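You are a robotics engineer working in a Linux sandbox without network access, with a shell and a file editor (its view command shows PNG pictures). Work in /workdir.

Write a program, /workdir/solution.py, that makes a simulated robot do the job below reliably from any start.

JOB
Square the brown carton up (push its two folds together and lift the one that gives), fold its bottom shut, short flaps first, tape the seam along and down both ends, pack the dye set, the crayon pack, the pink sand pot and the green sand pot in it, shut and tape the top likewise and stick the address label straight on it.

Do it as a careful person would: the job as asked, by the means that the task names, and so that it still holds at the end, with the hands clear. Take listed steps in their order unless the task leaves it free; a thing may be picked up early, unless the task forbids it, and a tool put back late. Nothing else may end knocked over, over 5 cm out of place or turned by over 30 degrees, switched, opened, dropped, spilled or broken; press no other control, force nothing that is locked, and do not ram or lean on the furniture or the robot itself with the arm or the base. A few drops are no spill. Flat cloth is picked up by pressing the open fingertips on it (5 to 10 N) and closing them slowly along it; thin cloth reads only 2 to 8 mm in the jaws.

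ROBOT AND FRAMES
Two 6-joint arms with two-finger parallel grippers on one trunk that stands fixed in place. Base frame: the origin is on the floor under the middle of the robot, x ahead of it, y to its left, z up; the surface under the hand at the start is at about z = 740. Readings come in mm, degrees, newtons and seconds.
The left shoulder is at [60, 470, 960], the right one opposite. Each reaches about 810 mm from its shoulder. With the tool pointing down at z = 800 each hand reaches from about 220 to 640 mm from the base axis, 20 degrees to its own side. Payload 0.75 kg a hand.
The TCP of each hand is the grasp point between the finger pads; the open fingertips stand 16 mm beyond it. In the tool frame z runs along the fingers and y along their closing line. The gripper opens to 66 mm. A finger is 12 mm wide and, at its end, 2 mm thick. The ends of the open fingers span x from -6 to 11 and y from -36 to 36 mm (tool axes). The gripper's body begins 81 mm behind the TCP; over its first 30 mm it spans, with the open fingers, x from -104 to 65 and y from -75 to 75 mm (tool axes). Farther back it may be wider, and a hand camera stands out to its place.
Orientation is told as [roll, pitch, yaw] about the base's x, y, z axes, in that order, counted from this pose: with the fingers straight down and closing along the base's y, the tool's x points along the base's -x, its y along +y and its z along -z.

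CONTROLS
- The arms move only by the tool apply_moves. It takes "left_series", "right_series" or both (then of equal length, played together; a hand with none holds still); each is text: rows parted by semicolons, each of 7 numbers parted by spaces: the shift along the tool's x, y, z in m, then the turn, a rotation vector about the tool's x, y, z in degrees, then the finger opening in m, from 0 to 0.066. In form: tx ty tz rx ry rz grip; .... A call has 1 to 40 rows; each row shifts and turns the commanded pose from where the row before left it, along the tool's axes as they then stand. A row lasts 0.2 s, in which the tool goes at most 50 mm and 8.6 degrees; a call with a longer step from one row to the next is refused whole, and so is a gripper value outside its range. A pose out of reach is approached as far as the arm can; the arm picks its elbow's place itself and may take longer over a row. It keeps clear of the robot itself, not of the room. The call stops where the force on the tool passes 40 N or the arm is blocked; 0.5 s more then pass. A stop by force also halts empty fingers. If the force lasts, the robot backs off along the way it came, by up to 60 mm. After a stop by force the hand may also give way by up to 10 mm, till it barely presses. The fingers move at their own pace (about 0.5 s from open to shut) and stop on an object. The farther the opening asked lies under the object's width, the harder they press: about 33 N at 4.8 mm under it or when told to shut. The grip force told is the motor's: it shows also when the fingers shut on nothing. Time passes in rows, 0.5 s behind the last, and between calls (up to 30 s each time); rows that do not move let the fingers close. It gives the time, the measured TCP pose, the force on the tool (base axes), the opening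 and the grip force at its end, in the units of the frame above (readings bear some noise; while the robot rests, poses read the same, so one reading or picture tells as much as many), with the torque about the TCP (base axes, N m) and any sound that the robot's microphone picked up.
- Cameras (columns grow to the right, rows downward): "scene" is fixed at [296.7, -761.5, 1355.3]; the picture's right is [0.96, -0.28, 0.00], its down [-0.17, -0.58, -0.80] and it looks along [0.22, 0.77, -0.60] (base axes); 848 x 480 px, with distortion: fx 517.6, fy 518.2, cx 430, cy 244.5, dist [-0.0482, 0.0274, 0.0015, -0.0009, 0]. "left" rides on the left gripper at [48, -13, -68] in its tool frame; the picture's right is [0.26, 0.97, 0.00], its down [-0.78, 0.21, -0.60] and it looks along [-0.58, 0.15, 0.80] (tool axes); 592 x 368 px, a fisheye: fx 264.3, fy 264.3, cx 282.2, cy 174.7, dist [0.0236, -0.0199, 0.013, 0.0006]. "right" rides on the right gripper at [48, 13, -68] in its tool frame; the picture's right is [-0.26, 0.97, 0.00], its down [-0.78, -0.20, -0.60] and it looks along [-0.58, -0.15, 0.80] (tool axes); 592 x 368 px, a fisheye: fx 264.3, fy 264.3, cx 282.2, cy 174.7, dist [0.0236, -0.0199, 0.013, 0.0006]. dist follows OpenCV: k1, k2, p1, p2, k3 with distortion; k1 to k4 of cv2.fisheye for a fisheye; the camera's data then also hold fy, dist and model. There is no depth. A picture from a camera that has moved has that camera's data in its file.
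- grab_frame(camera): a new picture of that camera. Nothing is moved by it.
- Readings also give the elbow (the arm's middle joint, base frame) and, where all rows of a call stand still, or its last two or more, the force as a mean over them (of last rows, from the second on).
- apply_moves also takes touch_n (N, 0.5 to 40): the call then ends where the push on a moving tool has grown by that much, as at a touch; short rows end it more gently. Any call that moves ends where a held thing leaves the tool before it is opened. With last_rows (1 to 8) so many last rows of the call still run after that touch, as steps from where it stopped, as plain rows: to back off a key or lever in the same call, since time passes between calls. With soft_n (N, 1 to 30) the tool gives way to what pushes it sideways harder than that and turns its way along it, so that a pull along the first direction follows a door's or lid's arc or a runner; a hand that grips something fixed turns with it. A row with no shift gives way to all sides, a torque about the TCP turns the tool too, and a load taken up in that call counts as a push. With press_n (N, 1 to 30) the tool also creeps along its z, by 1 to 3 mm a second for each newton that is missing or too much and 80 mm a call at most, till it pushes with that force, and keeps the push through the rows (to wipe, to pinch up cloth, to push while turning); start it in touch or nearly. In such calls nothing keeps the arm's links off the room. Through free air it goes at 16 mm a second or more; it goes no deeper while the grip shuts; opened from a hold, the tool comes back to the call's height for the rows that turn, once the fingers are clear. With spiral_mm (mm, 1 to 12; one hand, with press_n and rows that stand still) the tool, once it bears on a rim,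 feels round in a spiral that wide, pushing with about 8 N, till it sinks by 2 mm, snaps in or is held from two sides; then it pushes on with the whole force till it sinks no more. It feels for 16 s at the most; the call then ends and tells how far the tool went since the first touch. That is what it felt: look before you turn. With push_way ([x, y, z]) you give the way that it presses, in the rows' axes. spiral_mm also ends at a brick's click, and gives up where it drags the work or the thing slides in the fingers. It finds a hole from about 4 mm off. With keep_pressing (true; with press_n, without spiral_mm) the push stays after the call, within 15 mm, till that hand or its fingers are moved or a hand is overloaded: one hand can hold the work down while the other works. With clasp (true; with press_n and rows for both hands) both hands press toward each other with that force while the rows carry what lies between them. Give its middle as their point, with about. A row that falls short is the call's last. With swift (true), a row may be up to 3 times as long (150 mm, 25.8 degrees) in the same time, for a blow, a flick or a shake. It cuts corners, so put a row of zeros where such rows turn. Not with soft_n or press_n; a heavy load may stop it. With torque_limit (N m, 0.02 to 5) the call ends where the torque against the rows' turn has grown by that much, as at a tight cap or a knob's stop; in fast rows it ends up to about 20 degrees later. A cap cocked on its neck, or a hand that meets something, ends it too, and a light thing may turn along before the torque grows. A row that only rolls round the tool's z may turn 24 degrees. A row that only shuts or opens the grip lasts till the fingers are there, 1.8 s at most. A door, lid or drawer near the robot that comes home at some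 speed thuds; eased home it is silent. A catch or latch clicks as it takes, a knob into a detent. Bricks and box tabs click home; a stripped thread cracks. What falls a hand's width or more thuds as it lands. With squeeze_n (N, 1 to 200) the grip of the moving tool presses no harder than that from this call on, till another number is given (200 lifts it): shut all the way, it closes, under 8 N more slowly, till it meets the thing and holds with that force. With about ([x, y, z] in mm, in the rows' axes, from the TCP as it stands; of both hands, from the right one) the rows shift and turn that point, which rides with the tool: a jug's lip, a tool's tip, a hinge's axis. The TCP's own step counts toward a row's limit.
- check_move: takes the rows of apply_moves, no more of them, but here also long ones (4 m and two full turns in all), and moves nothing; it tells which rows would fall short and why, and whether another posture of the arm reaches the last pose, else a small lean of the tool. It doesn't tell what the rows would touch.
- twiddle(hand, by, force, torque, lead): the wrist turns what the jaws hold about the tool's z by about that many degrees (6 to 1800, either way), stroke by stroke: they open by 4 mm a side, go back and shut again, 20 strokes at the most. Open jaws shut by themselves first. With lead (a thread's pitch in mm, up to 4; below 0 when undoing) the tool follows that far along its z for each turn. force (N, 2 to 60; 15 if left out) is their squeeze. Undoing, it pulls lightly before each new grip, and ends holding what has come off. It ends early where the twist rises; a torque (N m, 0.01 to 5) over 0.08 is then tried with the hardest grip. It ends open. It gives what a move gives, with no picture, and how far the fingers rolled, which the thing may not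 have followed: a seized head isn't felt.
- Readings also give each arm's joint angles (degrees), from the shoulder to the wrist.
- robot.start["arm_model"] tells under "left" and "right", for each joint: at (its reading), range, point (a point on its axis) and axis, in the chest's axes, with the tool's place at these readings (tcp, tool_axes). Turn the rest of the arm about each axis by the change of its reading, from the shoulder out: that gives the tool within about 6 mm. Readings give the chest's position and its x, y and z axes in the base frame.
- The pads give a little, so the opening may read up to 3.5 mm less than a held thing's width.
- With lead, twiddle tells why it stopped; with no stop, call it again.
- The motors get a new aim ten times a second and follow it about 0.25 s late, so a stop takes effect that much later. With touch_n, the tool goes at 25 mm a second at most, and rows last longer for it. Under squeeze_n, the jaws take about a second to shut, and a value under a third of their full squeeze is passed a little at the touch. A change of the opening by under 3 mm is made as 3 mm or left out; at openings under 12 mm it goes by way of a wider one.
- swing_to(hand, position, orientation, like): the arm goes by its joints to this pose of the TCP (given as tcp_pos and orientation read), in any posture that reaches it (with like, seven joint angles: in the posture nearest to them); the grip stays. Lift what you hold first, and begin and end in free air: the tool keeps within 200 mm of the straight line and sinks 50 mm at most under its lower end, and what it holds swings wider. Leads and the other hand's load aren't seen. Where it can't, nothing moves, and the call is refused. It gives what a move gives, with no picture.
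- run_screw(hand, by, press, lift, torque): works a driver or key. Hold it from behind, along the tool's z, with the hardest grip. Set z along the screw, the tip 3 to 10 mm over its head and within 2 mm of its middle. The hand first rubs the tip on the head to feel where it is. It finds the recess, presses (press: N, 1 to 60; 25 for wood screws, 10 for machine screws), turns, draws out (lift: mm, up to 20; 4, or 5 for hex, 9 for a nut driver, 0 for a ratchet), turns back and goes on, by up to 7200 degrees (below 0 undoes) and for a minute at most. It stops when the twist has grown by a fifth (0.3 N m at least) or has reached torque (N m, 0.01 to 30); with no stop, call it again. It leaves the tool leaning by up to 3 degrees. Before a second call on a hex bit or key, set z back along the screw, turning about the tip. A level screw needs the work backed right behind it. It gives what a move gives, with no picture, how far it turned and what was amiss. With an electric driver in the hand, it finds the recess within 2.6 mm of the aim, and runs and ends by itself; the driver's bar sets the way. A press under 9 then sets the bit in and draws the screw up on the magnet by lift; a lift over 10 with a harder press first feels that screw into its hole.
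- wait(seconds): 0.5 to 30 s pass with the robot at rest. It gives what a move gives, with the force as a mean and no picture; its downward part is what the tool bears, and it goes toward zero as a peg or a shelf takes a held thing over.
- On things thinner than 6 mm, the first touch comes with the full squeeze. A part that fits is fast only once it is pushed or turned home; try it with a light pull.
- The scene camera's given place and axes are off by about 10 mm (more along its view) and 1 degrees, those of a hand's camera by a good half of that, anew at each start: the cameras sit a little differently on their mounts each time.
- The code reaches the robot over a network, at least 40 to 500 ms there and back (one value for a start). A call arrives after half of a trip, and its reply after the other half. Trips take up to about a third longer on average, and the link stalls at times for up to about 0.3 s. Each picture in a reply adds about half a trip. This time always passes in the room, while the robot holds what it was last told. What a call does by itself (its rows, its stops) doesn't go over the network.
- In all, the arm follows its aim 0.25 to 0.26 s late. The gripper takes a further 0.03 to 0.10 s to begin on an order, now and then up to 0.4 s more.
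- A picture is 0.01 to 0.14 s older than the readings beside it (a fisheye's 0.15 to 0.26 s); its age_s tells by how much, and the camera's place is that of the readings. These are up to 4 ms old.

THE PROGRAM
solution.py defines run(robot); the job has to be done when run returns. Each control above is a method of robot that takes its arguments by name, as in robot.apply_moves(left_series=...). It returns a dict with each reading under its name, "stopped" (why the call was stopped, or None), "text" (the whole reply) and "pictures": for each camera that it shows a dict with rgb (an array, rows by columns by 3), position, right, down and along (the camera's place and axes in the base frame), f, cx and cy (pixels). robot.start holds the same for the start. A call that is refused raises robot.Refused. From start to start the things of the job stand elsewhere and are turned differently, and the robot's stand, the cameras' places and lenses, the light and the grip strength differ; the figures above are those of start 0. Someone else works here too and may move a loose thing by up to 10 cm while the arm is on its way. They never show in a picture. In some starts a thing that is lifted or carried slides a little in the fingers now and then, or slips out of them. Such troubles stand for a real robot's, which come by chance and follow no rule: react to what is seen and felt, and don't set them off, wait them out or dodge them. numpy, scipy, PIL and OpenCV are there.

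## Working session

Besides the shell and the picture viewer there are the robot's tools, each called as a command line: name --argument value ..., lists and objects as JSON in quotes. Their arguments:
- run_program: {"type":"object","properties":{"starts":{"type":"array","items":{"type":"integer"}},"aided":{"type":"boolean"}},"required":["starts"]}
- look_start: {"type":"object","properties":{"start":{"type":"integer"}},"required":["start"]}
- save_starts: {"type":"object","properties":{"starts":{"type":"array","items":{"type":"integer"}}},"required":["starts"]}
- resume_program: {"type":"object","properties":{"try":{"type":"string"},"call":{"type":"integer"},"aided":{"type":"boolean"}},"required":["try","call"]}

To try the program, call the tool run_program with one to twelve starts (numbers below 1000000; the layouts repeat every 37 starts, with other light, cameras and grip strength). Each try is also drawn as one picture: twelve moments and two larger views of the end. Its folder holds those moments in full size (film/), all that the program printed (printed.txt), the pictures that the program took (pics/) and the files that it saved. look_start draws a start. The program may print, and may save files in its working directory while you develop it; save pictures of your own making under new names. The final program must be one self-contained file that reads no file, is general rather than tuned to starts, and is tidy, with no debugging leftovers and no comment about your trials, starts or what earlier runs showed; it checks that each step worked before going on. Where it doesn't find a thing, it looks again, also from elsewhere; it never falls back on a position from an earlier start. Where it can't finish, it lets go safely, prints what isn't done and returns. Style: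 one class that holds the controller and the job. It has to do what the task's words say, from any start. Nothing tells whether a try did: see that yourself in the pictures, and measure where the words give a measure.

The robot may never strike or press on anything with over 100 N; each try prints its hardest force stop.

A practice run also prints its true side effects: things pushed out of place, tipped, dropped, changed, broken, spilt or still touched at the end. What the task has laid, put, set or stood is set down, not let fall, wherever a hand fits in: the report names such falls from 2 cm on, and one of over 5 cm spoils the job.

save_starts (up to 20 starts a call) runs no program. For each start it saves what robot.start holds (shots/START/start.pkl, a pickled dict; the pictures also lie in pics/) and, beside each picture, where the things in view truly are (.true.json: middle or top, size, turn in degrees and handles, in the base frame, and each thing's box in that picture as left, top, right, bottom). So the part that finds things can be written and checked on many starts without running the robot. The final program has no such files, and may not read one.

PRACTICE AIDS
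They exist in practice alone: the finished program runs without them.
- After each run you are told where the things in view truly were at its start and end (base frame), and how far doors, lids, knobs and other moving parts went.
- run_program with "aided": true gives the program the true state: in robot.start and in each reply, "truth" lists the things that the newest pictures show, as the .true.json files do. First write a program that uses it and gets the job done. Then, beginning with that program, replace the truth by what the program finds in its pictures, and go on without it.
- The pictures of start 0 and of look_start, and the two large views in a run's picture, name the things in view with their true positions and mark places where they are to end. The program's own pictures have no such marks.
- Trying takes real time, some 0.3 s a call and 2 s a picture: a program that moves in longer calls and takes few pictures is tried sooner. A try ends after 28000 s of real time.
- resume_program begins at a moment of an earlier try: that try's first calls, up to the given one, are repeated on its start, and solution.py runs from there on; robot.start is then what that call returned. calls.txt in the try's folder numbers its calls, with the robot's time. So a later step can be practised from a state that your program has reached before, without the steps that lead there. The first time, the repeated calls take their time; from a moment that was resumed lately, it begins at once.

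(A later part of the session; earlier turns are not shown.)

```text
truly, at the start (base frame, mm): brown carton middle [499.0, -232.0, 742.0], turned -55.0 degrees; dye set middle [408.0, 227.0, 756.0], turned -44.0 degrees; brown carton inside top [464.0, -256.0, 818.0], turned -55.0 degrees; crayon pack middle [326.0, 100.0, 751.0], turned 170.0 degrees; sand pot middle [399.0, -10.0, 759.0], turned -175.0 degrees; sand pot middle [479.0, 62.0, 759.0], turned 98.0 degrees; address label middle [599.0, -11.0, 815.0], turned -61.0 degrees; brown carton left bottom flap middle [411.0, -250.0, 748.0], turned to 0.0 degrees (shut 90.0, open 0.0); brown carton front bottom flap middle [428.0, -281.0, 742.0], turned to 0.0 degrees (shut 90.0, open 0.0); brown carton left wall middle [479.0, -203.0, 748.0], turned to 2.0 degrees (shut 90.0, open 0.0); label feeder middle [622.0, 2.0, 777.0], turned -61.0 degrees; brown carton left top flap middle [546.0, -156.0, 748.0], turned to 0.0 degrees (shut 90.0, open 0.0); brown carton front top flap middle [569.0, -182.0, 742.0], turned to 0.0 degrees (shut 90.0, open 0.0); brown carton back bottom flap middle [513.0, -404.0, 751.0], turned to 0.0 degrees (shut 90.0, open 0.0); brown carton back wall middle [584.0, -355.0, 751.0], turned to 178.0 degrees (shut 90.0, open 0.0)
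truly, at the end (base frame, mm): brown carton middle [435.0, 8.0, 790.0], turned -80.0 degrees; address label middle [330.0, -20.0, 840.0], turned 15.0 degrees; brown carton right wall middle [380.0, -119.0, 790.0], turned to 87.4 degrees (shut 90.0, open 0.0); brown carton right top flap middle [372.0, -82.0, 832.0], turned to 93.9 degrees (shut 90.0, open 0.0); brown carton left wall middle [340.0, 101.0, 790.0], turned to 87.4 degrees (shut 90.0, open 0.0); brown carton left top flap middle [348.0, 64.0, 834.0], turned to 90.9 degrees (shut 90.0, open 0.0); brown carton back top flap middle [323.0, -19.0, 838.0], turned to 90.4 degrees (shut 90.0, open 0.0); brown carton front top flap middle [397.0, 1.0, 838.0], turned to 90.3 degrees (shut 90.0, open 0.0); brown carton back wall middle [285.0, -26.0, 790.0], turned to 92.6 degrees (shut 90.0, open 0.0); red tape gun middle [442.0, -649.0, 769.0], turned 10.0 degrees
truly, parts that move: brown carton left bottom flap turns from 90 (shut) to 0 (open) degrees: 0 at the start, 0 to 152.6 on the way, 89.7 at the end; brown carton front bottom flap turns from 90 (shut) to 0 (open) degrees: 0 at the start, -1.5 to 90.4 on the way, 90 at the end; brown carton left wall turns from 90 (shut) to 0 (open) degrees: 2 at the start, 2 to 103.4 on the way, 87.4 at the end; brown carton left top flap turns from 90 (shut) to 0 (open) degrees: 0 at the start, -1.4 to 147.5 on the way, 90.9 at the end; brown carton front top flap turns from 90 (shut) to 0 (open) degrees: 0 at the start, -0.3 to 90.4 on the way, 90.3 at the end; brown carton back bottom flap turns from 90 (shut) to 0 (open) degrees: 0 at the start, -12.4 to 90.4 on the way, 90 at the end; brown carton back wall turns from 90 (shut) to 0 (open) degrees: 178 at the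 start, 76.6 to 178 on the way, 92.6 at the end; brown carton back top flap turns from 90 (shut) to 0 (open) degrees: 0 at the start, -1.6 to 90.4 on the way, 90.4 at the end
That didn't work: the dye set sits badly in the fingers
The carton is packed, taped and labelled.

start 256: the program ran to its end; ended at 1166 s after 554 calls; force stops 0; side effects: none; picture: runs/091_start256/film.png
truly, at the start (base frame, mm): brown carton middle [383.0, -157.0, 742.0], turned -78.0 degrees; dye set middle [457.0, 221.0, 756.0], turned 116.0 degrees; brown carton inside top [342.0, -165.0, 818.0], turned -78.0 degrees; crayon pack middle [548.0, 28.0, 751.0], turned -100.0 degrees; sand pot middle [390.0, 346.0, 759.0], turned -124.0 degrees; sand pot middle [417.0, 100.0, 759.0], turned -96.0 degrees; address label middle [660.0, 109.0, 815.0], turned -106.0 degrees; brown carton left bottom flap middle [296.0, -139.0, 748.0], turned to 0.0 degrees (shut 90.0, open 0.0); brown carton front bottom flap middle [299.0, -174.0, 742.0], turned to 0.0 degrees (shut 90.0, open 0.0); brown carton left wall middle [376.0, -123.0, 748.0], turned to 2.0 degrees (shut 90.0, open 0.0); brown carton back bottom flap middle [329.0, -321.0, 751.0], turned to 0.0 degrees (shut 90.0, open 0.0); brown carton left top flap middle [457.0, -106.0, 748.0], turned to 0.0 degrees (shut 90.0, open 0.0); brown carton back wall middle [414.0, -304.0, 751.0], turned to 178.0 degrees (shut 90.0, open 0.0); brown carton front top flap middle [468.0, -140.0, 742.0], turned to 0.0 degrees (shut 90.0, open 0.0); brown carton right bottom flap middle [340.0, -355.0, 744.0], turned to -0.0 degrees (shut 90.0, open 0.0); brown carton right wall middle [421.0, -338.0, 744.0], turned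 to 2.0 degrees (shut 90.0, open 0.0)
truly, at the end (base frame, mm): brown carton middle [452.0, 14.0, 790.0], turned -77.0 degrees; address label middle [351.0, -18.0, 840.0], turned -167.0 degrees; brown carton right top flap middle [394.0, -79.0, 831.0], turned to 94.0 degrees (shut 90.0, open 0.0); brown carton right wall middle [404.0, -116.0, 790.0], turned to 87.5 degrees (shut 90.0, open 0.0); brown carton left top flap middle [363.0, 65.0, 834.0], turned to 90.6 degrees (shut 90.0, open 0.0); brown carton left wall middle [353.0, 102.0, 790.0], turned to 87.5 degrees (shut 90.0, open 0.0); red tape gun middle [491.0, -543.0, 769.0], turned 11.0 degrees; brown carton back top flap middle [342.0, -19.0, 838.0], turned to 90.4 degrees (shut 90.0, open 0.0); brown carton right bottom flap middle [394.0, -79.0, 745.0], turned to 89.7 degrees (shut 90.0, open 0.0); brown carton front top flap middle [415.0, 5.0, 838.0], turned to 90.3 degrees (shut 90.0, open 0.0); brown carton back wall middle [304.0, -28.0, 790.0], turned to 92.5 degrees (shut 90.0, open 0.0); label feeder middle [685.0, 102.0, 777.0], turned -106.0 degrees
truly, parts that move: brown carton left bottom flap turns from 90 (shut) to 0 (open) degrees: 0 at the start, 0 to 157.3 on the way, 89.7 at the end; brown carton front bottom flap turns from 90 (shut) to 0 (open) degrees: 0 at the start, -1.5 to 90.5 on the way, 90 at the end; brown carton left wall turns from 90 (shut) to 0 (open) degrees: 2 at the start, 2 to 102.9 on the way, 87.5 at the end; brown carton back bottom flap turns from 90 (shut) to 0 (open) degrees: 0 at the start, -8.3 to 90.5 on the way, 90 at the end; brown carton left top flap turns from 90 (shut) to 0 (open) degrees: 0 at the start, -1.5 to 147.4 on the way, 90.6 at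 the end; brown carton back wall turns from 90 (shut) to 0 (open) degrees: 178 at the start, 77.1 to 178 on the way, 92.5 at the end; brown carton front top flap turns from 90 (shut) to 0 (open) degrees: 0 at the start, 0 to 90.4 on the way, 90.3 at the end; brown carton right bottom flap turns from 90 (shut) to 0 (open) degrees: -0 at the start, -0 to 155.5 on the way, 89.7 at the end
The carton is packed, taped and labelled.

start 226: the program ran to its end; ended at 1406 s after 647 calls; force stops 0; side effects: none; picture: runs/091_start226/film.png
truly, at the start (base frame, mm): brown carton middle [419.0, -223.0, 742.0], turned 13.0 degrees; dye set middle [533.0, 215.0, 756.0], turned -175.0 degrees; brown carton inside top [428.0, -264.0, 818.0], turned 13.0 degrees; crayon pack middle [338.0, 11.0, 751.0], turned -124.0 degrees; sand pot middle [448.0, 108.0, 759.0], turned 71.0 degrees; sand pot middle [368.0, 147.0, 759.0], turned 85.0 degrees; address label middle [544.0, 37.0, 815.0], turned -79.0 degrees; brown carton left wall middle [385.0, -231.0, 748.0], turned to 2.0 degrees (shut 90.0, open 0.0); brown carton left top flap middle [367.0, -150.0, 748.0], turned to 0.0 degrees (shut 90.0, open 0.0); brown carton left bottom flap middle [403.0, -311.0, 748.0], turned to 0.0 degrees (shut 90.0, open 0.0); brown carton front top flap middle [400.0, -139.0, 742.0], turned to 0.0 degrees (shut 90.0, open 0.0); brown carton front bottom flap middle [438.0, -307.0, 742.0], turned to 0.0 degrees (shut 90.0, open 0.0); brown carton back wall middle [565.0, -190.0, 751.0], turned to 178.0 degrees (shut 90.0, open 0.0); brown carton back top flap middle [546.0, -106.0, 751.0], turned to 0.0 degrees (shut 90.0, open 0.0); label feeder middle [569.0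, 42.0, 777.0], turned -79.0 degrees; brown carton back bottom flap middle [584.0, -274.0, 751.0], turned to 0.0 degrees (shut 90.0, open 0.0)
truly, at the end (base frame, mm): brown carton middle [439.0, -33.0, 790.0], turned -82.0 degrees; address label middle [332.0, -60.0, 840.0], turned -172.0 degrees; brown carton right top flap middle [373.0, -121.0, 833.0], turned to 92.2 degrees (shut 90.0, open 0.0); brown carton right wall middle [380.0, -158.0, 790.0], turned to 87.5 degrees (shut 90.0, open 0.0); brown carton back top flap middle [326.0, -57.0, 838.0], turned to 90.3 degrees (shut 90.0, open 0.0); brown carton front top flap middle [402.0, -39.0, 838.0], turned to 90.3 degrees (shut 90.0, open 0.0); brown carton left wall middle [347.0, 63.0, 790.0], turned to 87.5 degrees (shut 90.0, open 0.0); brown carton left top flap middle [355.0, 25.0, 834.0], turned to 90.0 degrees (shut 90.0, open 0.0); red tape gun middle [444.0, -595.0, 769.0], turned 10.0 degrees; brown carton back wall middle [288.0, -62.0, 790.0], turned to 92.5 degrees (shut 90.0, open 0.0); label feeder middle [569.0, 42.0, 777.0], turned -79.0 degrees
truly, parts that move: brown carton left wall turns from 90 (shut) to 0 (open) degrees: 2 at the start, 2 to 102.8 on the way, 87.5 at the end; brown carton left top flap turns from 90 (shut) to 0 (open) degrees: 0 at the start, -2.1 to 147.4 on the way, 90 at the end; brown carton left bottom flap turns from 90 (shut) to 0 (open) degrees: 0 at the start, 0 to 153.2 on the way, 89.7 at the end; brown carton front top flap turns from 90 (shut) to 0 (open) degrees: 0 at the start, -0.3 to 90.4 on the way, 90.3 at the end; brown carton front bottom flap turns from 90 (shut) to 0 (open) degrees: 0 at the start, -1.5 to 90.4 on the way, 90 at the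 end; brown carton back wall turns from 90 (shut) to 0 (open) degrees: 178 at the start, 77.3 to 178 on the way, 92.5 at the end; brown carton back top flap turns from 90 (shut) to 0 (open) degrees: 0 at the start, -0.9 to 90.4 on the way, 90.3 at the end; brown carton back bottom flap turns from 90 (shut) to 0 (open) degrees: 0 at the start, -12.4 to 90.5 on the way, 90 at the end
That didn't work: the dye set isn't in the fingers
That didn't work: stopped in row 1 (right hand): the held thing left the tool; the commanded pose is now the measured one
The carton is packed, taped and labelled.

start 233: the program ran to its end; ended at 1209 s after 584 calls; force stops 0; side effects: none; picture: runs/091_start233/film.png
truly, at the start (base frame, mm): brown carton middle [334.0, -193.0, 742.0], turned -57.0 degrees; dye set middle [315.0, 146.0, 756.0], turned 168.0 degrees; brown carton inside top [299.0, -216.0, 818.0], turned -57.0 degrees; crayon pack middle [511.0, 9.0, 751.0], turned -126.0 degrees; sand pot middle [311.0, 269.0, 759.0], turned 51.0 degrees; sand pot middle [278.0, 30.0, 759.0], turned 115.0 degrees; address label middle [442.0, 181.0, 815.0], turned -83.0 degrees; label feeder middle [467.0, 184.0, 777.0], turned -83.0 degrees; brown carton back wall middle [416.0, -318.0, 751.0], turned to 178.0 degrees (shut 90.0, open 0.0); brown carton back top flap middle [488.0, -271.0, 751.0], turned to 0.0 degrees (shut 90.0, open 0.0); brown carton right wall middle [435.0, -347.0, 744.0], turned to 2.0 degrees (shut 90.0, open 0.0); brown carton back bottom flap middle [344.0, -365.0, 751.0], turned to 0.0 degrees (shut 90.0, open 0.0); brown carton right top flap middle [504.0, -302.0, 744.0], turned to -0.0 degrees (shut 90.0, open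 0.0); brown carton left wall middle [314.0, -163.0, 748.0], turned to 2.0 degrees (shut 90.0, open 0.0); brown carton front top flap middle [406.0, -145.0, 742.0], turned to 0.0 degrees (shut 90.0, open 0.0); brown carton right bottom flap middle [366.0, -392.0, 744.0], turned to -0.0 degrees (shut 90.0, open 0.0)
truly, at the end (base frame, mm): brown carton middle [417.0, -25.0, 790.0], turned -76.0 degrees; address label middle [312.0, -58.0, 840.0], turned -167.0 degrees; brown carton right top flap middle [359.0, -118.0, 832.0], turned to 93.5 degrees (shut 90.0, open 0.0); brown carton right wall middle [370.0, -155.0, 790.0], turned to 87.4 degrees (shut 90.0, open 0.0); label feeder middle [467.0, 184.0, 777.0], turned -83.0 degrees; brown carton back top flap middle [306.0, -59.0, 838.0], turned to 90.4 degrees (shut 90.0, open 0.0); brown carton front top flap middle [380.0, -34.0, 838.0], turned to 90.3 degrees (shut 90.0, open 0.0); red tape gun middle [395.0, -593.0, 769.0], turned 11.0 degrees; brown carton left wall middle [316.0, 62.0, 790.0], turned to 87.4 degrees (shut 90.0, open 0.0); brown carton left top flap middle [327.0, 26.0, 834.0], turned to 90.7 degrees (shut 90.0, open 0.0); brown carton back wall middle [269.0, -68.0, 790.0], turned to 92.6 degrees (shut 90.0, open 0.0); leaflet middle [781.0, -187.0, 873.0], turned -84.0 degrees
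truly, parts that move: brown carton back wall turns from 90 (shut) to 0 (open) degrees: 178 at the start, 76.9 to 178 on the way, 92.6 at the end; brown carton back top flap turns from 90 (shut) to 0 (open) degrees: 0 at the start, -1.1 to 90.4 on the way, 90.4 at the end; brown carton right wall turns from 90 (shut) to 0 (open) degrees: 2 at the start, 2 to 103.1 on the way, 87.4 at the end; brown carton back bottom flap turns from 90 (shut) to 0 (open) degrees: 0 at the start, -11.4 to 90.4 on the way, 90 at the end; brown carton right top flap turns from 90 (shut) to 0 (open) degrees: -0 at the start, -0 to 155 on the way, 93.5 at the end; brown carton left wall turns from 90 (shut) to 0 (open) degrees: 2 at the start, 2 to 103.1 on the way, 87.4 at the end; brown carton front top flap turns from 90 (shut) to 0 (open) degrees: 0 at the start, 0 to 90.3 on the way, 90.3 at the end; brown carton right bottom flap turns from 90 (shut) to 0 (open) degrees: -0 at the start, -0.1 to 155.3 on the way, 89.7 at the end
The carton is packed, taped and labelled.

start 234: the program ran to its end; ended at 1472 s after 644 calls; force stops 0; side effects: none; picture: runs/091_start234/film.png
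truly, at the start (base frame, mm): brown carton middle [385.0, -191.0, 742.0], turned -84.0 degrees; dye set middle [240.0, 12.0, 756.0], turned -170.0 degrees; brown carton inside top [343.0, -195.0, 818.0], turned -84.0 degrees; crayon pack middle [598.0, -34.0, 751.0], turned 175.0 degrees; sand pot middle [388.0, 21.0, 759.0], turned -91.0 degrees; sand pot middle [307.0, 101.0, 759.0], turned 125.0 degrees; address label middle [548.0, 117.0, 815.0], turned -108.0 degrees; brown carton front bottom flap middle [299.0, -200.0, 742.0], turned to 0.0 degrees (shut 90.0, open 0.0); brown carton left bottom flap middle [299.0, -164.0, 748.0], turned to 0.0 degrees (shut 90.0, open 0.0); brown carton left wall middle [381.0, -156.0, 748.0], turned to 2.0 degrees (shut 90.0, open 0.0); brown carton back bottom flap middle [315.0, -349.0, 751.0], turned to 0.0 degrees (shut 90.0, open 0.0); brown carton back wall middle [401.0, -340.0, 751.0], turned to 178.0 degrees (shut 90.0, open 0.0); brown carton left top flap middle [463.0, -147.0, 748.0], turned to 0.0 degrees (shut 90.0, open 0.0); brown carton front top flap middle [471.0, -182.0, 742.0], turned to 0.0 degrees (shut 90.0, open 0.0); brown carton right bottom flap middle [323.0, -383.0, 744.0], turned to -0.0 degrees (shut 90.0, open 0.0); brown carton back top flap middle [487.0, -331.0, 751.0], turned to 0.0 degrees (shut 90.0, open 0.0)
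truly, at the end (base frame, mm): brown carton middle [454.0, -21.0, 790.0], turned -79.0 degrees; address label middle [354.0, -48.0, 840.0], turned -169.0 degrees; brown carton right top flap middle [392.0, -111.0, 832.0], turned to 93.7 degrees (shut 90.0, open 0.0); brown carton right wall middle [400.0, -149.0, 790.0], turned to 87.4 degrees (shut 90.0, open 0.0); brown carton back top flap middle [342.0, -49.0, 838.0], turned to 90.4 degrees (shut 90.0, open 0.0); brown carton left wall middle [358.0, 71.0, 790.0], turned to 87.4 degrees (shut 90.0, open 0.0); brown carton right bottom flap middle [392.0, -111.0, 745.0], turned to 89.7 degrees (shut 90.0, open 0.0); brown carton left top flap middle [367.0, 34.0, 834.0], turned to 90.6 degrees (shut 90.0, open 0.0); red tape gun middle [392.0, -590.0, 769.0], turned 12.0 degrees; brown carton front top flap middle [416.0, -28.0, 838.0], turned to 90.3 degrees (shut 90.0, open 0.0); label feeder middle [572.0, 108.0, 777.0], turned -108.0 degrees; brown carton back wall middle [304.0, -57.0, 790.0], turned to 92.6 degrees (shut 90.0, open 0.0); leaflet middle [746.0, -335.0, 873.0], turned -71.0 degrees
truly, parts that move: brown carton front bottom flap turns from 90 (shut) to 0 (open) degrees: 0 at the start, -1.5 to 90.5 on the way, 90 at the end; brown carton left bottom flap turns from 90 (shut) to 0 (open) degrees: 0 at the start, 0 to 157.1 on the way, 89.7 at the end; brown carton left wall turns from 90 (shut) to 0 (open) degrees: 2 at the start, 2 to 103.8 on the way, 87.4 at the end; brown carton back bottom flap turns from 90 (shut) to 0 (open) degrees: 0 at the start, -12.7 to 90.5 on the way, 90 at the end; brown carton back wall turns from 90 (shut) to 0 (open) degrees: 178 at the start, 76.2 to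 178 on the way, 92.6 at the end; brown carton left top flap turns from 90 (shut) to 0 (open) degrees: 0 at the start, -2.1 to 147.5 on the way, 90.6 at the end; brown carton front top flap turns from 90 (shut) to 0 (open) degrees: 0 at the start, 0 to 90.4 on the way, 90.3 at the end; brown carton right bottom flap turns from 90 (shut) to 0 (open) degrees: -0 at the start, -0 to 155.3 on the way, 89.7 at the end
That didn't work: the crayon pack sits badly in the fingers
That didn't work: the fingers don't get round the crayon pack
That didn't work: the tape gun has slid in the fingers
The carton is packed, taped and labelled.

start 222: the program ran to its end; ended at 1184 s after 565 calls; force stops 0; side effects: none; picture: runs/091_start222/film.png
truly, at the start (base frame, mm): brown carton middle [464.0, -141.0, 742.0], turned -104.0 degrees; dye set middle [428.0, 112.0, 756.0], turned 67.0 degrees; brown carton inside top [423.0, -131.0, 818.0], turned -104.0 degrees; crayon pack middle [457.0, 285.0, 751.0], turned -161.0 degrees; sand pot middle [350.0, 237.0, 759.0], turned 131.0 degrees; sand pot middle [535.0, 89.0, 759.0], turned -62.0 degrees; address label middle [578.0, 244.0, 815.0], turned -103.0 degrees; brown carton front bottom flap middle [380.0, -121.0, 742.0], turned to 0.0 degrees (shut 90.0, open 0.0); brown carton left bottom flap middle [392.0, -87.0, 748.0], turned to 0.0 degrees (shut 90.0, open 0.0); brown carton back bottom flap middle [344.0, -266.0, 751.0], turned to 0.0 degrees (shut 90.0, open 0.0); brown carton left wall middle [472.0, -107.0, 748.0], turned to 2.0 degrees (shut 90.0, open 0.0); brown carton back wall middle [428.0, -287.0, 751.0], turned to 178.0 degrees (shut 90.0, open 0.0); brown carton right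 bottom flap middle [340.0, -301.0, 744.0], turned to -0.0 degrees (shut 90.0, open 0.0); brown carton right wall middle [420.0, -321.0, 744.0], turned to 2.0 degrees (shut 90.0, open 0.0); brown carton left top flap middle [552.0, -127.0, 748.0], turned to 0.0 degrees (shut 90.0, open 0.0); brown carton front top flap middle [548.0, -162.0, 742.0], turned to 0.0 degrees (shut 90.0, open 0.0)
truly, at the end (base frame, mm): brown carton middle [455.0, 7.0, 790.0], turned -80.0 degrees; address label middle [350.0, -19.0, 840.0], turned -169.0 degrees; brown carton right top flap middle [390.0, -82.0, 831.0], turned to 94.0 degrees (shut 90.0, open 0.0); brown carton right wall middle [398.0, -119.0, 790.0], turned to 87.4 degrees (shut 90.0, open 0.0); brown carton left top flap middle [369.0, 64.0, 834.0], turned to 90.8 degrees (shut 90.0, open 0.0); brown carton left wall middle [361.0, 101.0, 790.0], turned to 87.4 degrees (shut 90.0, open 0.0); label feeder middle [603.0, 238.0, 777.0], turned -103.0 degrees; red tape gun middle [488.0, -545.0, 769.0], turned 11.0 degrees; brown carton back top flap middle [342.0, -18.0, 838.0], turned to 90.4 degrees (shut 90.0, open 0.0); brown carton right bottom flap middle [390.0, -82.0, 745.0], turned to 89.7 degrees (shut 90.0, open 0.0); brown carton front top flap middle [417.0, 1.0, 838.0], turned to 90.3 degrees (shut 90.0, open 0.0); brown carton back wall middle [304.0, -25.0, 790.0], turned to 92.6 degrees (shut 90.0, open 0.0)
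truly, parts that move: brown carton front bottom flap turns from 90 (shut) to 0 (open) degrees: 0 at the start, -1.4 to 90.4 on the way, 90 at the end; brown carton left bottom flap turns from 90 (shut) to 0 (open) degrees: 0 at the start, 0 to 149.4 on the way, 89.7 at the end; brown carton back bottom flap turns from 90 (shut) to 0 (open) degrees: 0 at the start, -8.8 to 90.4 on the way, 90 at the end; brown carton left wall turns from 90 (shut) to 0 (open) degrees: 2 at the start, 2 to 104.7 on the way, 87.4 at the end; brown carton back wall turns from 90 (shut) to 0 (open) degrees: 178 at the start, 75.3 to 178 on the way, 92.6 at the end; brown carton right bottom flap turns from 90 (shut) to 0 (open) degrees: -0 at the start, -0 to 155.5 on the way, 89.7 at the end; brown carton right wall turns from 90 (shut) to 0 (open) degrees: 2 at the start, 2 to 104.7 on the way, 87.4 at the end; brown carton left top flap turns from 90 (shut) to 0 (open) degrees: 0 at the start, -1.4 to 147.4 on the way, 90.8 at the end
That didn't work: the pink sand pot isn't in the fingers
The carton is packed, taped and labelled.

start 229: the program ran to its end; ended at 1367 s after 539 calls; force stops 0; side effects: none; picture: runs/091_start229/film.png
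truly, at the start (base frame, mm): brown carton middle [365.0, 30.0, 742.0], turned -54.0 degrees; dye set middle [311.0, 353.0, 756.0], turned -177.0 degrees; brown carton inside top [331.0, 5.0, 818.0], turned -54.0 degrees; crayon pack middle [444.0, 246.0, 751.0], turned -174.0 degrees; sand pot middle [318.0, 256.0, 759.0], turned 157.0 degrees; sand pot middle [479.0, 351.0, 759.0], turned -52.0 degrees; address label middle [563.0, 171.0, 815.0], turned -92.0 degrees; brown carton front bottom flap middle [295.0, -20.0, 742.0], turned to 0.0 degrees (shut 90.0, open 0.0); brown carton back bottom flap middle [382.0, -142.0, 751.0], turned to 0.0 degrees (shut 90.0, open 0.0); brown carton left bottom flap middle [277.0, 10.0, 748.0], turned to 0.0 degrees (shut 90.0, open 0.0); brown carton back wall middle [452.0, -92.0, 751.0], turned to 178.0 degrees (shut 90.0, open 0.0); brown carton left wall middle [345.0, 58.0, 748.0], turned to 2.0 degrees (shut 90.0, open 0.0); brown carton right bottom flap middle [406.0, -169.0, 744.0], turned to -0.0 degrees (shut 90.0, open 0.0); brown carton right wall middle [473.0, -121.0, 744.0], turned to 2.0 degrees (shut 90.0, open 0.0); brown carton front top flap middle [435.0, 80.0, 742.0], turned to 0.0 degrees (shut 90.0, open 0.0); brown carton back top flap middle [522.0, -42.0, 751.0], turned to 0.0 degrees (shut 90.0, open 0.0)
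truly, at the end (base frame, mm): brown carton middle [455.0, 12.0, 790.0], turned -79.0 degrees; address label middle [345.0, -19.0, 840.0], turned -170.0 degrees; red tape gun middle [443.0, -449.0, 769.0], turned 10.0 degrees; brown carton right wall middle [401.0, -115.0, 790.0], turned to 87.4 degrees (shut 90.0, open 0.0); brown carton right top flap middle [393.0, -78.0, 832.0], turned to 93.8 degrees (shut 90.0, open 0.0); brown carton left wall middle [358.0, 104.0, 790.0], turned to 87.4 degrees (shut 90.0, open 0.0); brown carton left top flap middle [367.0, 67.0, 834.0], turned to 90.5 degrees (shut 90.0, open 0.0); label feeder middle [589.0, 170.0, 777.0], turned -92.0 degrees; brown carton back top flap middle [343.0, -16.0, 838.0], turned to 90.4 degrees (shut 90.0, open 0.0); brown carton right bottom flap middle [393.0, -78.0, 745.0], turned to 89.7 degrees (shut 90.0, open 0.0); brown carton front top flap middle [417.0, 5.0, 838.0], turned to 90.3 degrees (shut 90.0, open 0.0); brown carton back wall middle [305.0, -24.0, 790.0], turned to 92.6 degrees (shut 90.0, open 0.0)
truly, parts that move: brown carton front bottom flap turns from 90 (shut) to 0 (open) degrees: 0 at the start, -1.5 to 90.4 on the way, 90 at the end; brown carton back bottom flap turns from 90 (shut) to 0 (open) degrees: 0 at the start, -15.8 to 90.5 on the way, 90 at the end; brown carton left bottom flap turns from 90 (shut) to 0 (open) degrees: 0 at the start, 0 to 153.2 on the way, 89.7 at the end; brown carton back wall turns from 90 (shut) to 0 (open) degrees: 178 at the start, 75.6 to 178 on the way, 92.6 at the end; brown carton left wall turns from 90 (shut) to 0 (open) degrees: 2 at the start, 2 to 104.4 on the way, 87.4 at the end; brown carton right bottom flap turns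 from 90 (shut) to 0 (open) degrees: -0 at the start, -0.1 to 155 on the way, 89.7 at the end; brown carton right wall turns from 90 (shut) to 0 (open) degrees: 2 at the start, 2 to 104.4 on the way, 87.4 at the end; brown carton front top flap turns from 90 (shut) to 0 (open) degrees: 0 at the start, -1 to 90.4 on the way, 90.3 at the end
The carton is packed, taped and labelled.

start 240: the program ran to its end; ended at 1259 s after 609 calls; force stops 0; side effects: none; picture: runs/091_start240/film.png
truly, at the start (base frame, mm): brown carton middle [378.0, -259.0, 742.0], turned -97.0 degrees; dye set middle [447.0, 175.0, 756.0], turned 88.0 degrees; brown carton inside top [336.0, -254.0, 818.0], turned -97.0 degrees; crayon pack middle [346.0, 68.0, 751.0], turned -93.0 degrees; sand pot middle [337.0, 220.0, 759.0], turned -46.0 degrees; sand pot middle [471.0, -51.0, 759.0], turned 84.0 degrees; address label middle [544.0, 111.0, 815.0], turned -77.0 degrees; brown carton left wall middle [382.0, -224.0, 748.0], turned to 2.0 degrees (shut 90.0, open 0.0); brown carton left top flap middle [464.0, -235.0, 748.0], turned to 0.0 degrees (shut 90.0, open 0.0); brown carton left bottom flap middle [300.0, -214.0, 748.0], turned to 0.0 degrees (shut 90.0, open 0.0); brown carton front top flap middle [463.0, -270.0, 742.0], turned to 0.0 degrees (shut 90.0, open 0.0); brown carton front bottom flap middle [292.0, -248.0, 742.0], turned to 0.0 degrees (shut 90.0, open 0.0); brown carton back wall middle [359.0, -408.0, 751.0], turned to 178.0 degrees (shut 90.0, open 0.0); brown carton back top flap middle [444.0, -419.0, 751.0], turned to 0.0 degrees (shut 90.0, open 0.0); label feeder middle [569.0, 117.0, 777.0], turned -77.0 degrees; brown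 carton back bottom flap middle [273.0, -397.0, 751.0], turned to 0.0 degrees (shut 90.0, open 0.0)
truly, at the end (base frame, mm): brown carton middle [455.0, -42.0, 790.0], turned -81.0 degrees; address label middle [348.0, -54.0, 840.0], turned -169.0 degrees; brown carton right top flap middle [389.0, -130.0, 832.0], turned to 93.6 degrees (shut 90.0, open 0.0); brown carton right wall middle [397.0, -167.0, 790.0], turned to 87.5 degrees (shut 90.0, open 0.0); brown carton back top flap middle [342.0, -66.0, 838.0], turned to 90.3 degrees (shut 90.0, open 0.0); brown carton front top flap middle [417.0, -47.0, 838.0], turned to 90.3 degrees (shut 90.0, open 0.0); brown carton right bottom flap middle [389.0, -130.0, 745.0], turned to 89.7 degrees (shut 90.0, open 0.0); red tape gun middle [391.0, -594.0, 769.0], turned 10.0 degrees; brown carton left wall middle [362.0, 54.0, 790.0], turned to 87.5 degrees (shut 90.0, open 0.0); brown carton back wall middle [304.0, -72.0, 790.0], turned to 92.5 degrees (shut 90.0, open 0.0); label feeder middle [569.0, 117.0, 777.0], turned -77.0 degrees; brown carton left top flap middle [370.0, 16.0, 834.0], turned to 90.0 degrees (shut 90.0, open 0.0); leaflet middle [779.0, -280.0, 873.0], turned -82.0 degrees
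truly, parts that move: brown carton left wall turns from 90 (shut) to 0 (open) degrees: 2 at the start, 2 to 103.5 on the way, 87.5 at the end; brown carton left top flap turns from 90 (shut) to 0 (open) degrees: 0 at the start, -1.8 to 147.5 on the way, 90 at the end; brown carton left bottom flap turns from 90 (shut) to 0 (open) degrees: 0 at the start, 0 to 153.5 on the way, 89.7 at the end; brown carton front top flap turns from 90 (shut) to 0 (open) degrees: 0 at the start, -1 to 90.4 on the way, 90.3 at the end; brown carton front bottom flap turns from 90 (shut) to 0 (open) degrees: 0 at the start, -1.5 to 90.4 on the way, 90 at the end; brown carton back wall turns from 90 (shut) to 0 (open) degrees: 178 at the start, 76.5 to 178 on the way, 92.5 at the end; brown carton back top flap turns from 90 (shut) to 0 (open) degrees: 0 at the start, -1.7 to 90.4 on the way, 90.3 at the end; brown carton back bottom flap turns from 90 (shut) to 0 (open) degrees: 0 at the start, -8.5 to 90.4 on the way, 90 at the end
That didn't work: the back flap doesn't fold
The carton is packed, taped and labelled.

start 243: the program ran to its end; ended at 1277 s after 607 calls; force stops 0; side effects: none; picture: runs/091_start243/film.png
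truly, at the start (base frame, mm): brown carton middle [517.0, -209.0, 742.0], turned -85.0 degrees; dye set middle [365.0, -55.0, 756.0], turned -81.0 degrees; brown carton inside top [475.0, -213.0, 818.0], turned -85.0 degrees; crayon pack middle [513.0, 53.0, 751.0], turned -37.0 degrees; sand pot middle [325.0, 76.0, 759.0], turned 178.0 degrees; sand pot middle [406.0, 101.0, 759.0], turned 51.0 degrees; address label middle [634.0, 127.0, 815.0], turned -88.0 degrees; brown carton left bottom flap middle [432.0, -182.0, 748.0], turned to 0.0 degrees (shut 90.0, open 0.0); brown carton front bottom flap middle [431.0, -217.0, 742.0], turned to 0.0 degrees (shut 90.0, open 0.0); brown carton left wall middle [514.0, -174.0, 748.0], turned to 2.0 degrees (shut 90.0, open 0.0); brown carton back bottom flap middle [444.0, -366.0, 751.0], turned to 0.0 degrees (shut 90.0, open 0.0); brown carton back wall middle [530.0, -359.0, 751.0], turned to 178.0 degrees (shut 90.0, open 0.0); brown carton left top flap middle [596.0, -167.0, 748.0], turned to 0.0 degrees (shut 90.0, open 0.0); brown carton front top flap middle [603.0, -202.0, 742.0], turned to 0.0 degrees (shut 90.0, open 0.0); brown carton right bottom flap middle [451.0, -401.0, 744.0], turned to -0.0 degrees (shut 90.0, open 0.0); brown carton right wall middle [534.0, -394.0, 744.0], turned to 2.0 degrees (shut 90.0, open 0.0)
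truly, at the end (base frame, mm): brown carton middle [448.0, 18.0, 790.0], turned -78.0 degrees; address label middle [344.0, -14.0, 840.0], turned -169.0 degrees; brown carton right wall middle [396.0, -110.0, 790.0], turned to 87.5 degrees (shut 90.0, open 0.0); brown carton right top flap middle [386.0, -73.0, 832.0], turned to 93.6 degrees (shut 90.0, open 0.0); brown carton left top flap middle [360.0, 72.0, 834.0], turned to 90.5 degrees (shut 90.0, open 0.0); brown carton left wall middle [350.0, 109.0, 790.0], turned to 87.5 degrees (shut 90.0, open 0.0); brown carton back top flap middle [336.0, -12.0, 838.0], turned to 90.4 degrees (shut 90.0, open 0.0); brown carton right bottom flap middle [386.0, -73.0, 745.0], turned to 89.7 degrees (shut 90.0, open 0.0); brown carton front top flap middle [410.0, 10.0, 838.0], turned to 90.3 degrees (shut 90.0, open 0.0); red tape gun middle [494.0, -595.0, 769.0], turned 11.0 degrees; brown carton back wall middle [299.0, -19.0, 790.0], turned to 92.5 degrees (shut 90.0, open 0.0); label feeder middle [660.0, 127.0, 777.0], turned -88.0 degrees
truly, parts that move: brown carton left bottom flap turns from 90 (shut) to 0 (open) degrees: 0 at the start, 0 to 150.5 on the way, 89.7 at the end; brown carton front bottom flap turns from 90 (shut) to 0 (open) degrees: 0 at the start, -1.6 to 90.4 on the way, 90 at the end; brown carton left wall turns from 90 (shut) to 0 (open) degrees: 2 at the start, 2 to 103.5 on the way, 87.5 at the end; brown carton back bottom flap turns from 90 (shut) to 0 (open) degrees: 0 at the start, -12.6 to 90.4 on the way, 90 at the end; brown carton back wall turns from 90 (shut) to 0 (open) degrees: 178 at the start, 76.5 to 178 on the way, 92.5 at the end; brown carton left top flap turns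 from 90 (shut) to 0 (open) degrees: 0 at the start, -1 to 147.5 on the way, 90.5 at the end; brown carton front top flap turns from 90 (shut) to 0 (open) degrees: 0 at the start, -0.4 to 90.4 on the way, 90.3 at the end; brown carton right bottom flap turns from 90 (shut) to 0 (open) degrees: -0 at the start, -0 to 155 on the way, 89.7 at the end
That didn't work: the crayon pack isn't in the fingers
That didn't work: the crayon pack sits badly in the fingers
The carton is packed, taped and labelled.
```

```bash
cd /workdir && ls runs/091_start253 runs/091_start253/film && python3 -c "
from PIL import Image; import glob
print(Image.open('runs/091_start253/film.png').size); [print(f,Image.open(f).size) for f in sorted(glob.glob('runs/091_start253/film/*.png'))]"; ls runs/091_start253/pics | tail -20
```

```text
runs/091_start253:
calls.txt
film
film.png
pics
printed.txt
solution.py

runs/091_start253/film:
00_0s.png
01_42s.png
02_99s.png
03_143s.png
04_211s.png
05_341s.png
06_476s.png
07_732s.png
08_857s.png
09_1008s.png
10_1246s.png
11_1455s.png
(1280, 1000)
runs/091_start253/film/00_0s.png (640, 400)
runs/091_start253/film/01_42s.png (640, 400)
runs/091_start253/film/02_99s.png (640, 400)
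runs/091_start253/film/03_143s.png (640, 400)
runs/091_start253/film/04_211s.png (640, 400)
runs/091_start253/film/05_341s.png (640, 400)
runs/091_start253/film/06_476s.png (640, 400)
runs/091_start253/film/07_732s.png (640, 400)
runs/091_start253/film/08_857s.png (640, 400)
runs/091_start253/film/09_1008s.png (640, 400)
runs/091_start253/film/10_1246s.png (640, 400)
runs/091_start253/film/11_1455s.png (640, 400)
626_right.json
626_right.png
629_right.json
629_right.png
633_right.json
633_right.png
636_left.json
636_left.png
637_right.json
637_right.png
645_left.json
645_left.png
662_right.json
662_right.png
665_right.json
665_right.png
685_left.json
685_left.png
686_right.json
686_right.png
```

View /workdir/runs/091_start253/film.png

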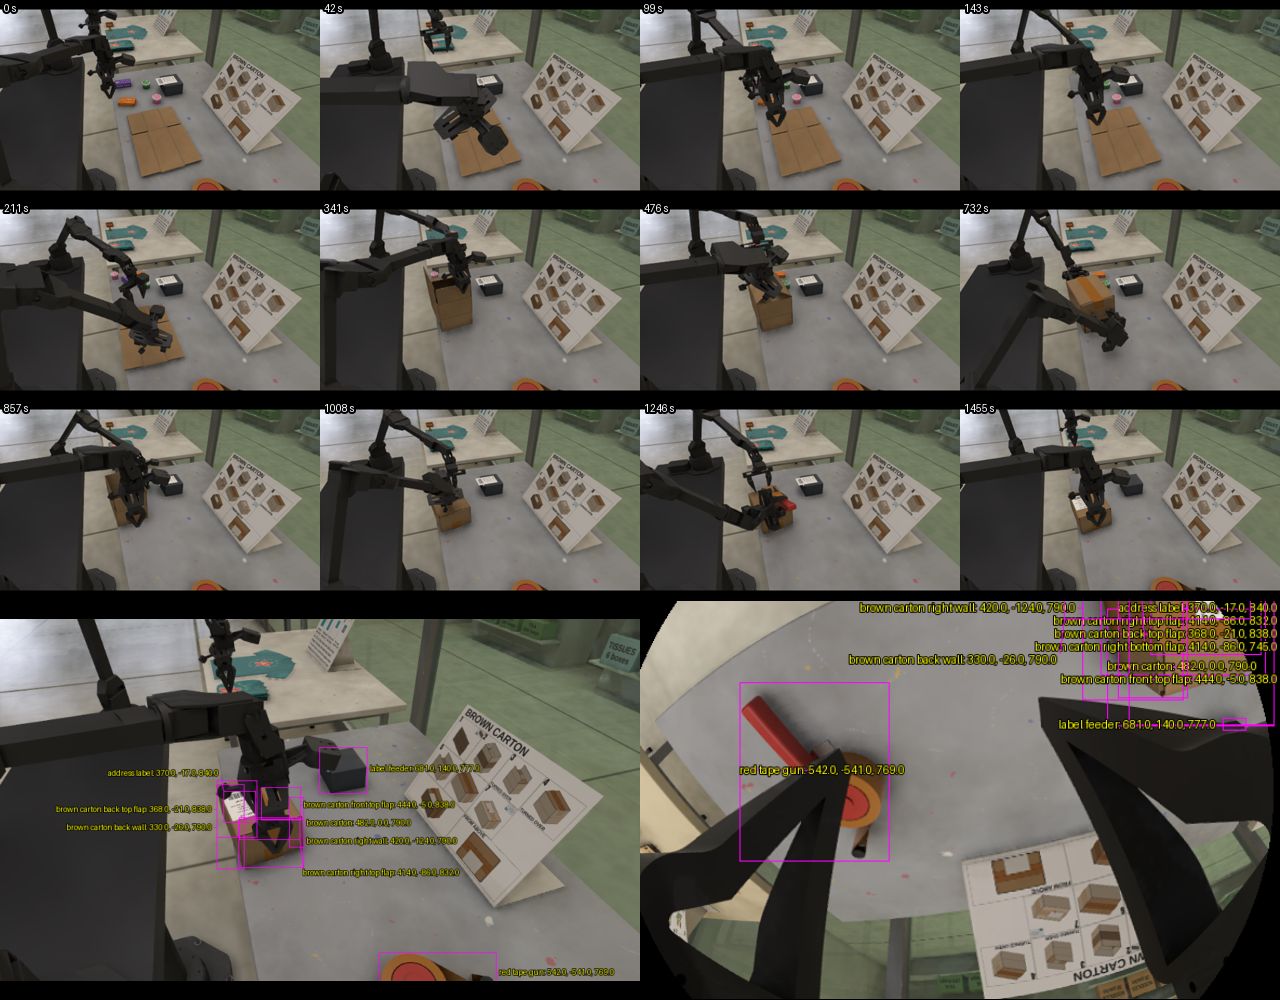

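```bash
cd /workdir
cat > endm.py <<'E'
import sys,glob,cv2,numpy as np
run,out=sys.argv[1],sys.argv[2]; starts=sys.argv[3:]
rows=[]
for s in starts:
    d=f'runs/{run}_start{s}/pics/'; ims=[]
    for h in('left','right'):
        f=sorted(glob.glob(d+f'*_{h}.png'))[-1]; im=cv2.imread(f)[0:290,120:460].copy(); cv2.putText(im,f'{s} {h}',(4,16),0,.55,(0,255,255),2); ims.append(im)
    rows.append(np.hstack(ims))
rows+=[rows[0]*0]*(len(rows)%2)
cv2.imwrite(out,np.vstack([np.hstack(rows[i:i+2]) for i in range(0,len(rows),2)]))
E
python3 endm.py 091 v/e1.png 253 251 248 255 256 226; python3 endm.py 091 v/e2.png 233 234 222 229 240 243; head -5 runs/091_start253/calls.txt; cat runs/091_start253/printed.txt
```

```text
1 0.9 s apply_moves
2 2.0 s swing_to
3 3.1 s swing_to
4 6.6 s apply_moves
5 6.9 s grab_frame
That didn't work: stopped in row 6 (left hand): the held thing left the tool; the commanded pose is now the measured one
That didn't work: stopped in row 11 (right hand): the held thing left the tool; the commanded pose is now the measured one
The carton is packed, taped and labelled.
```

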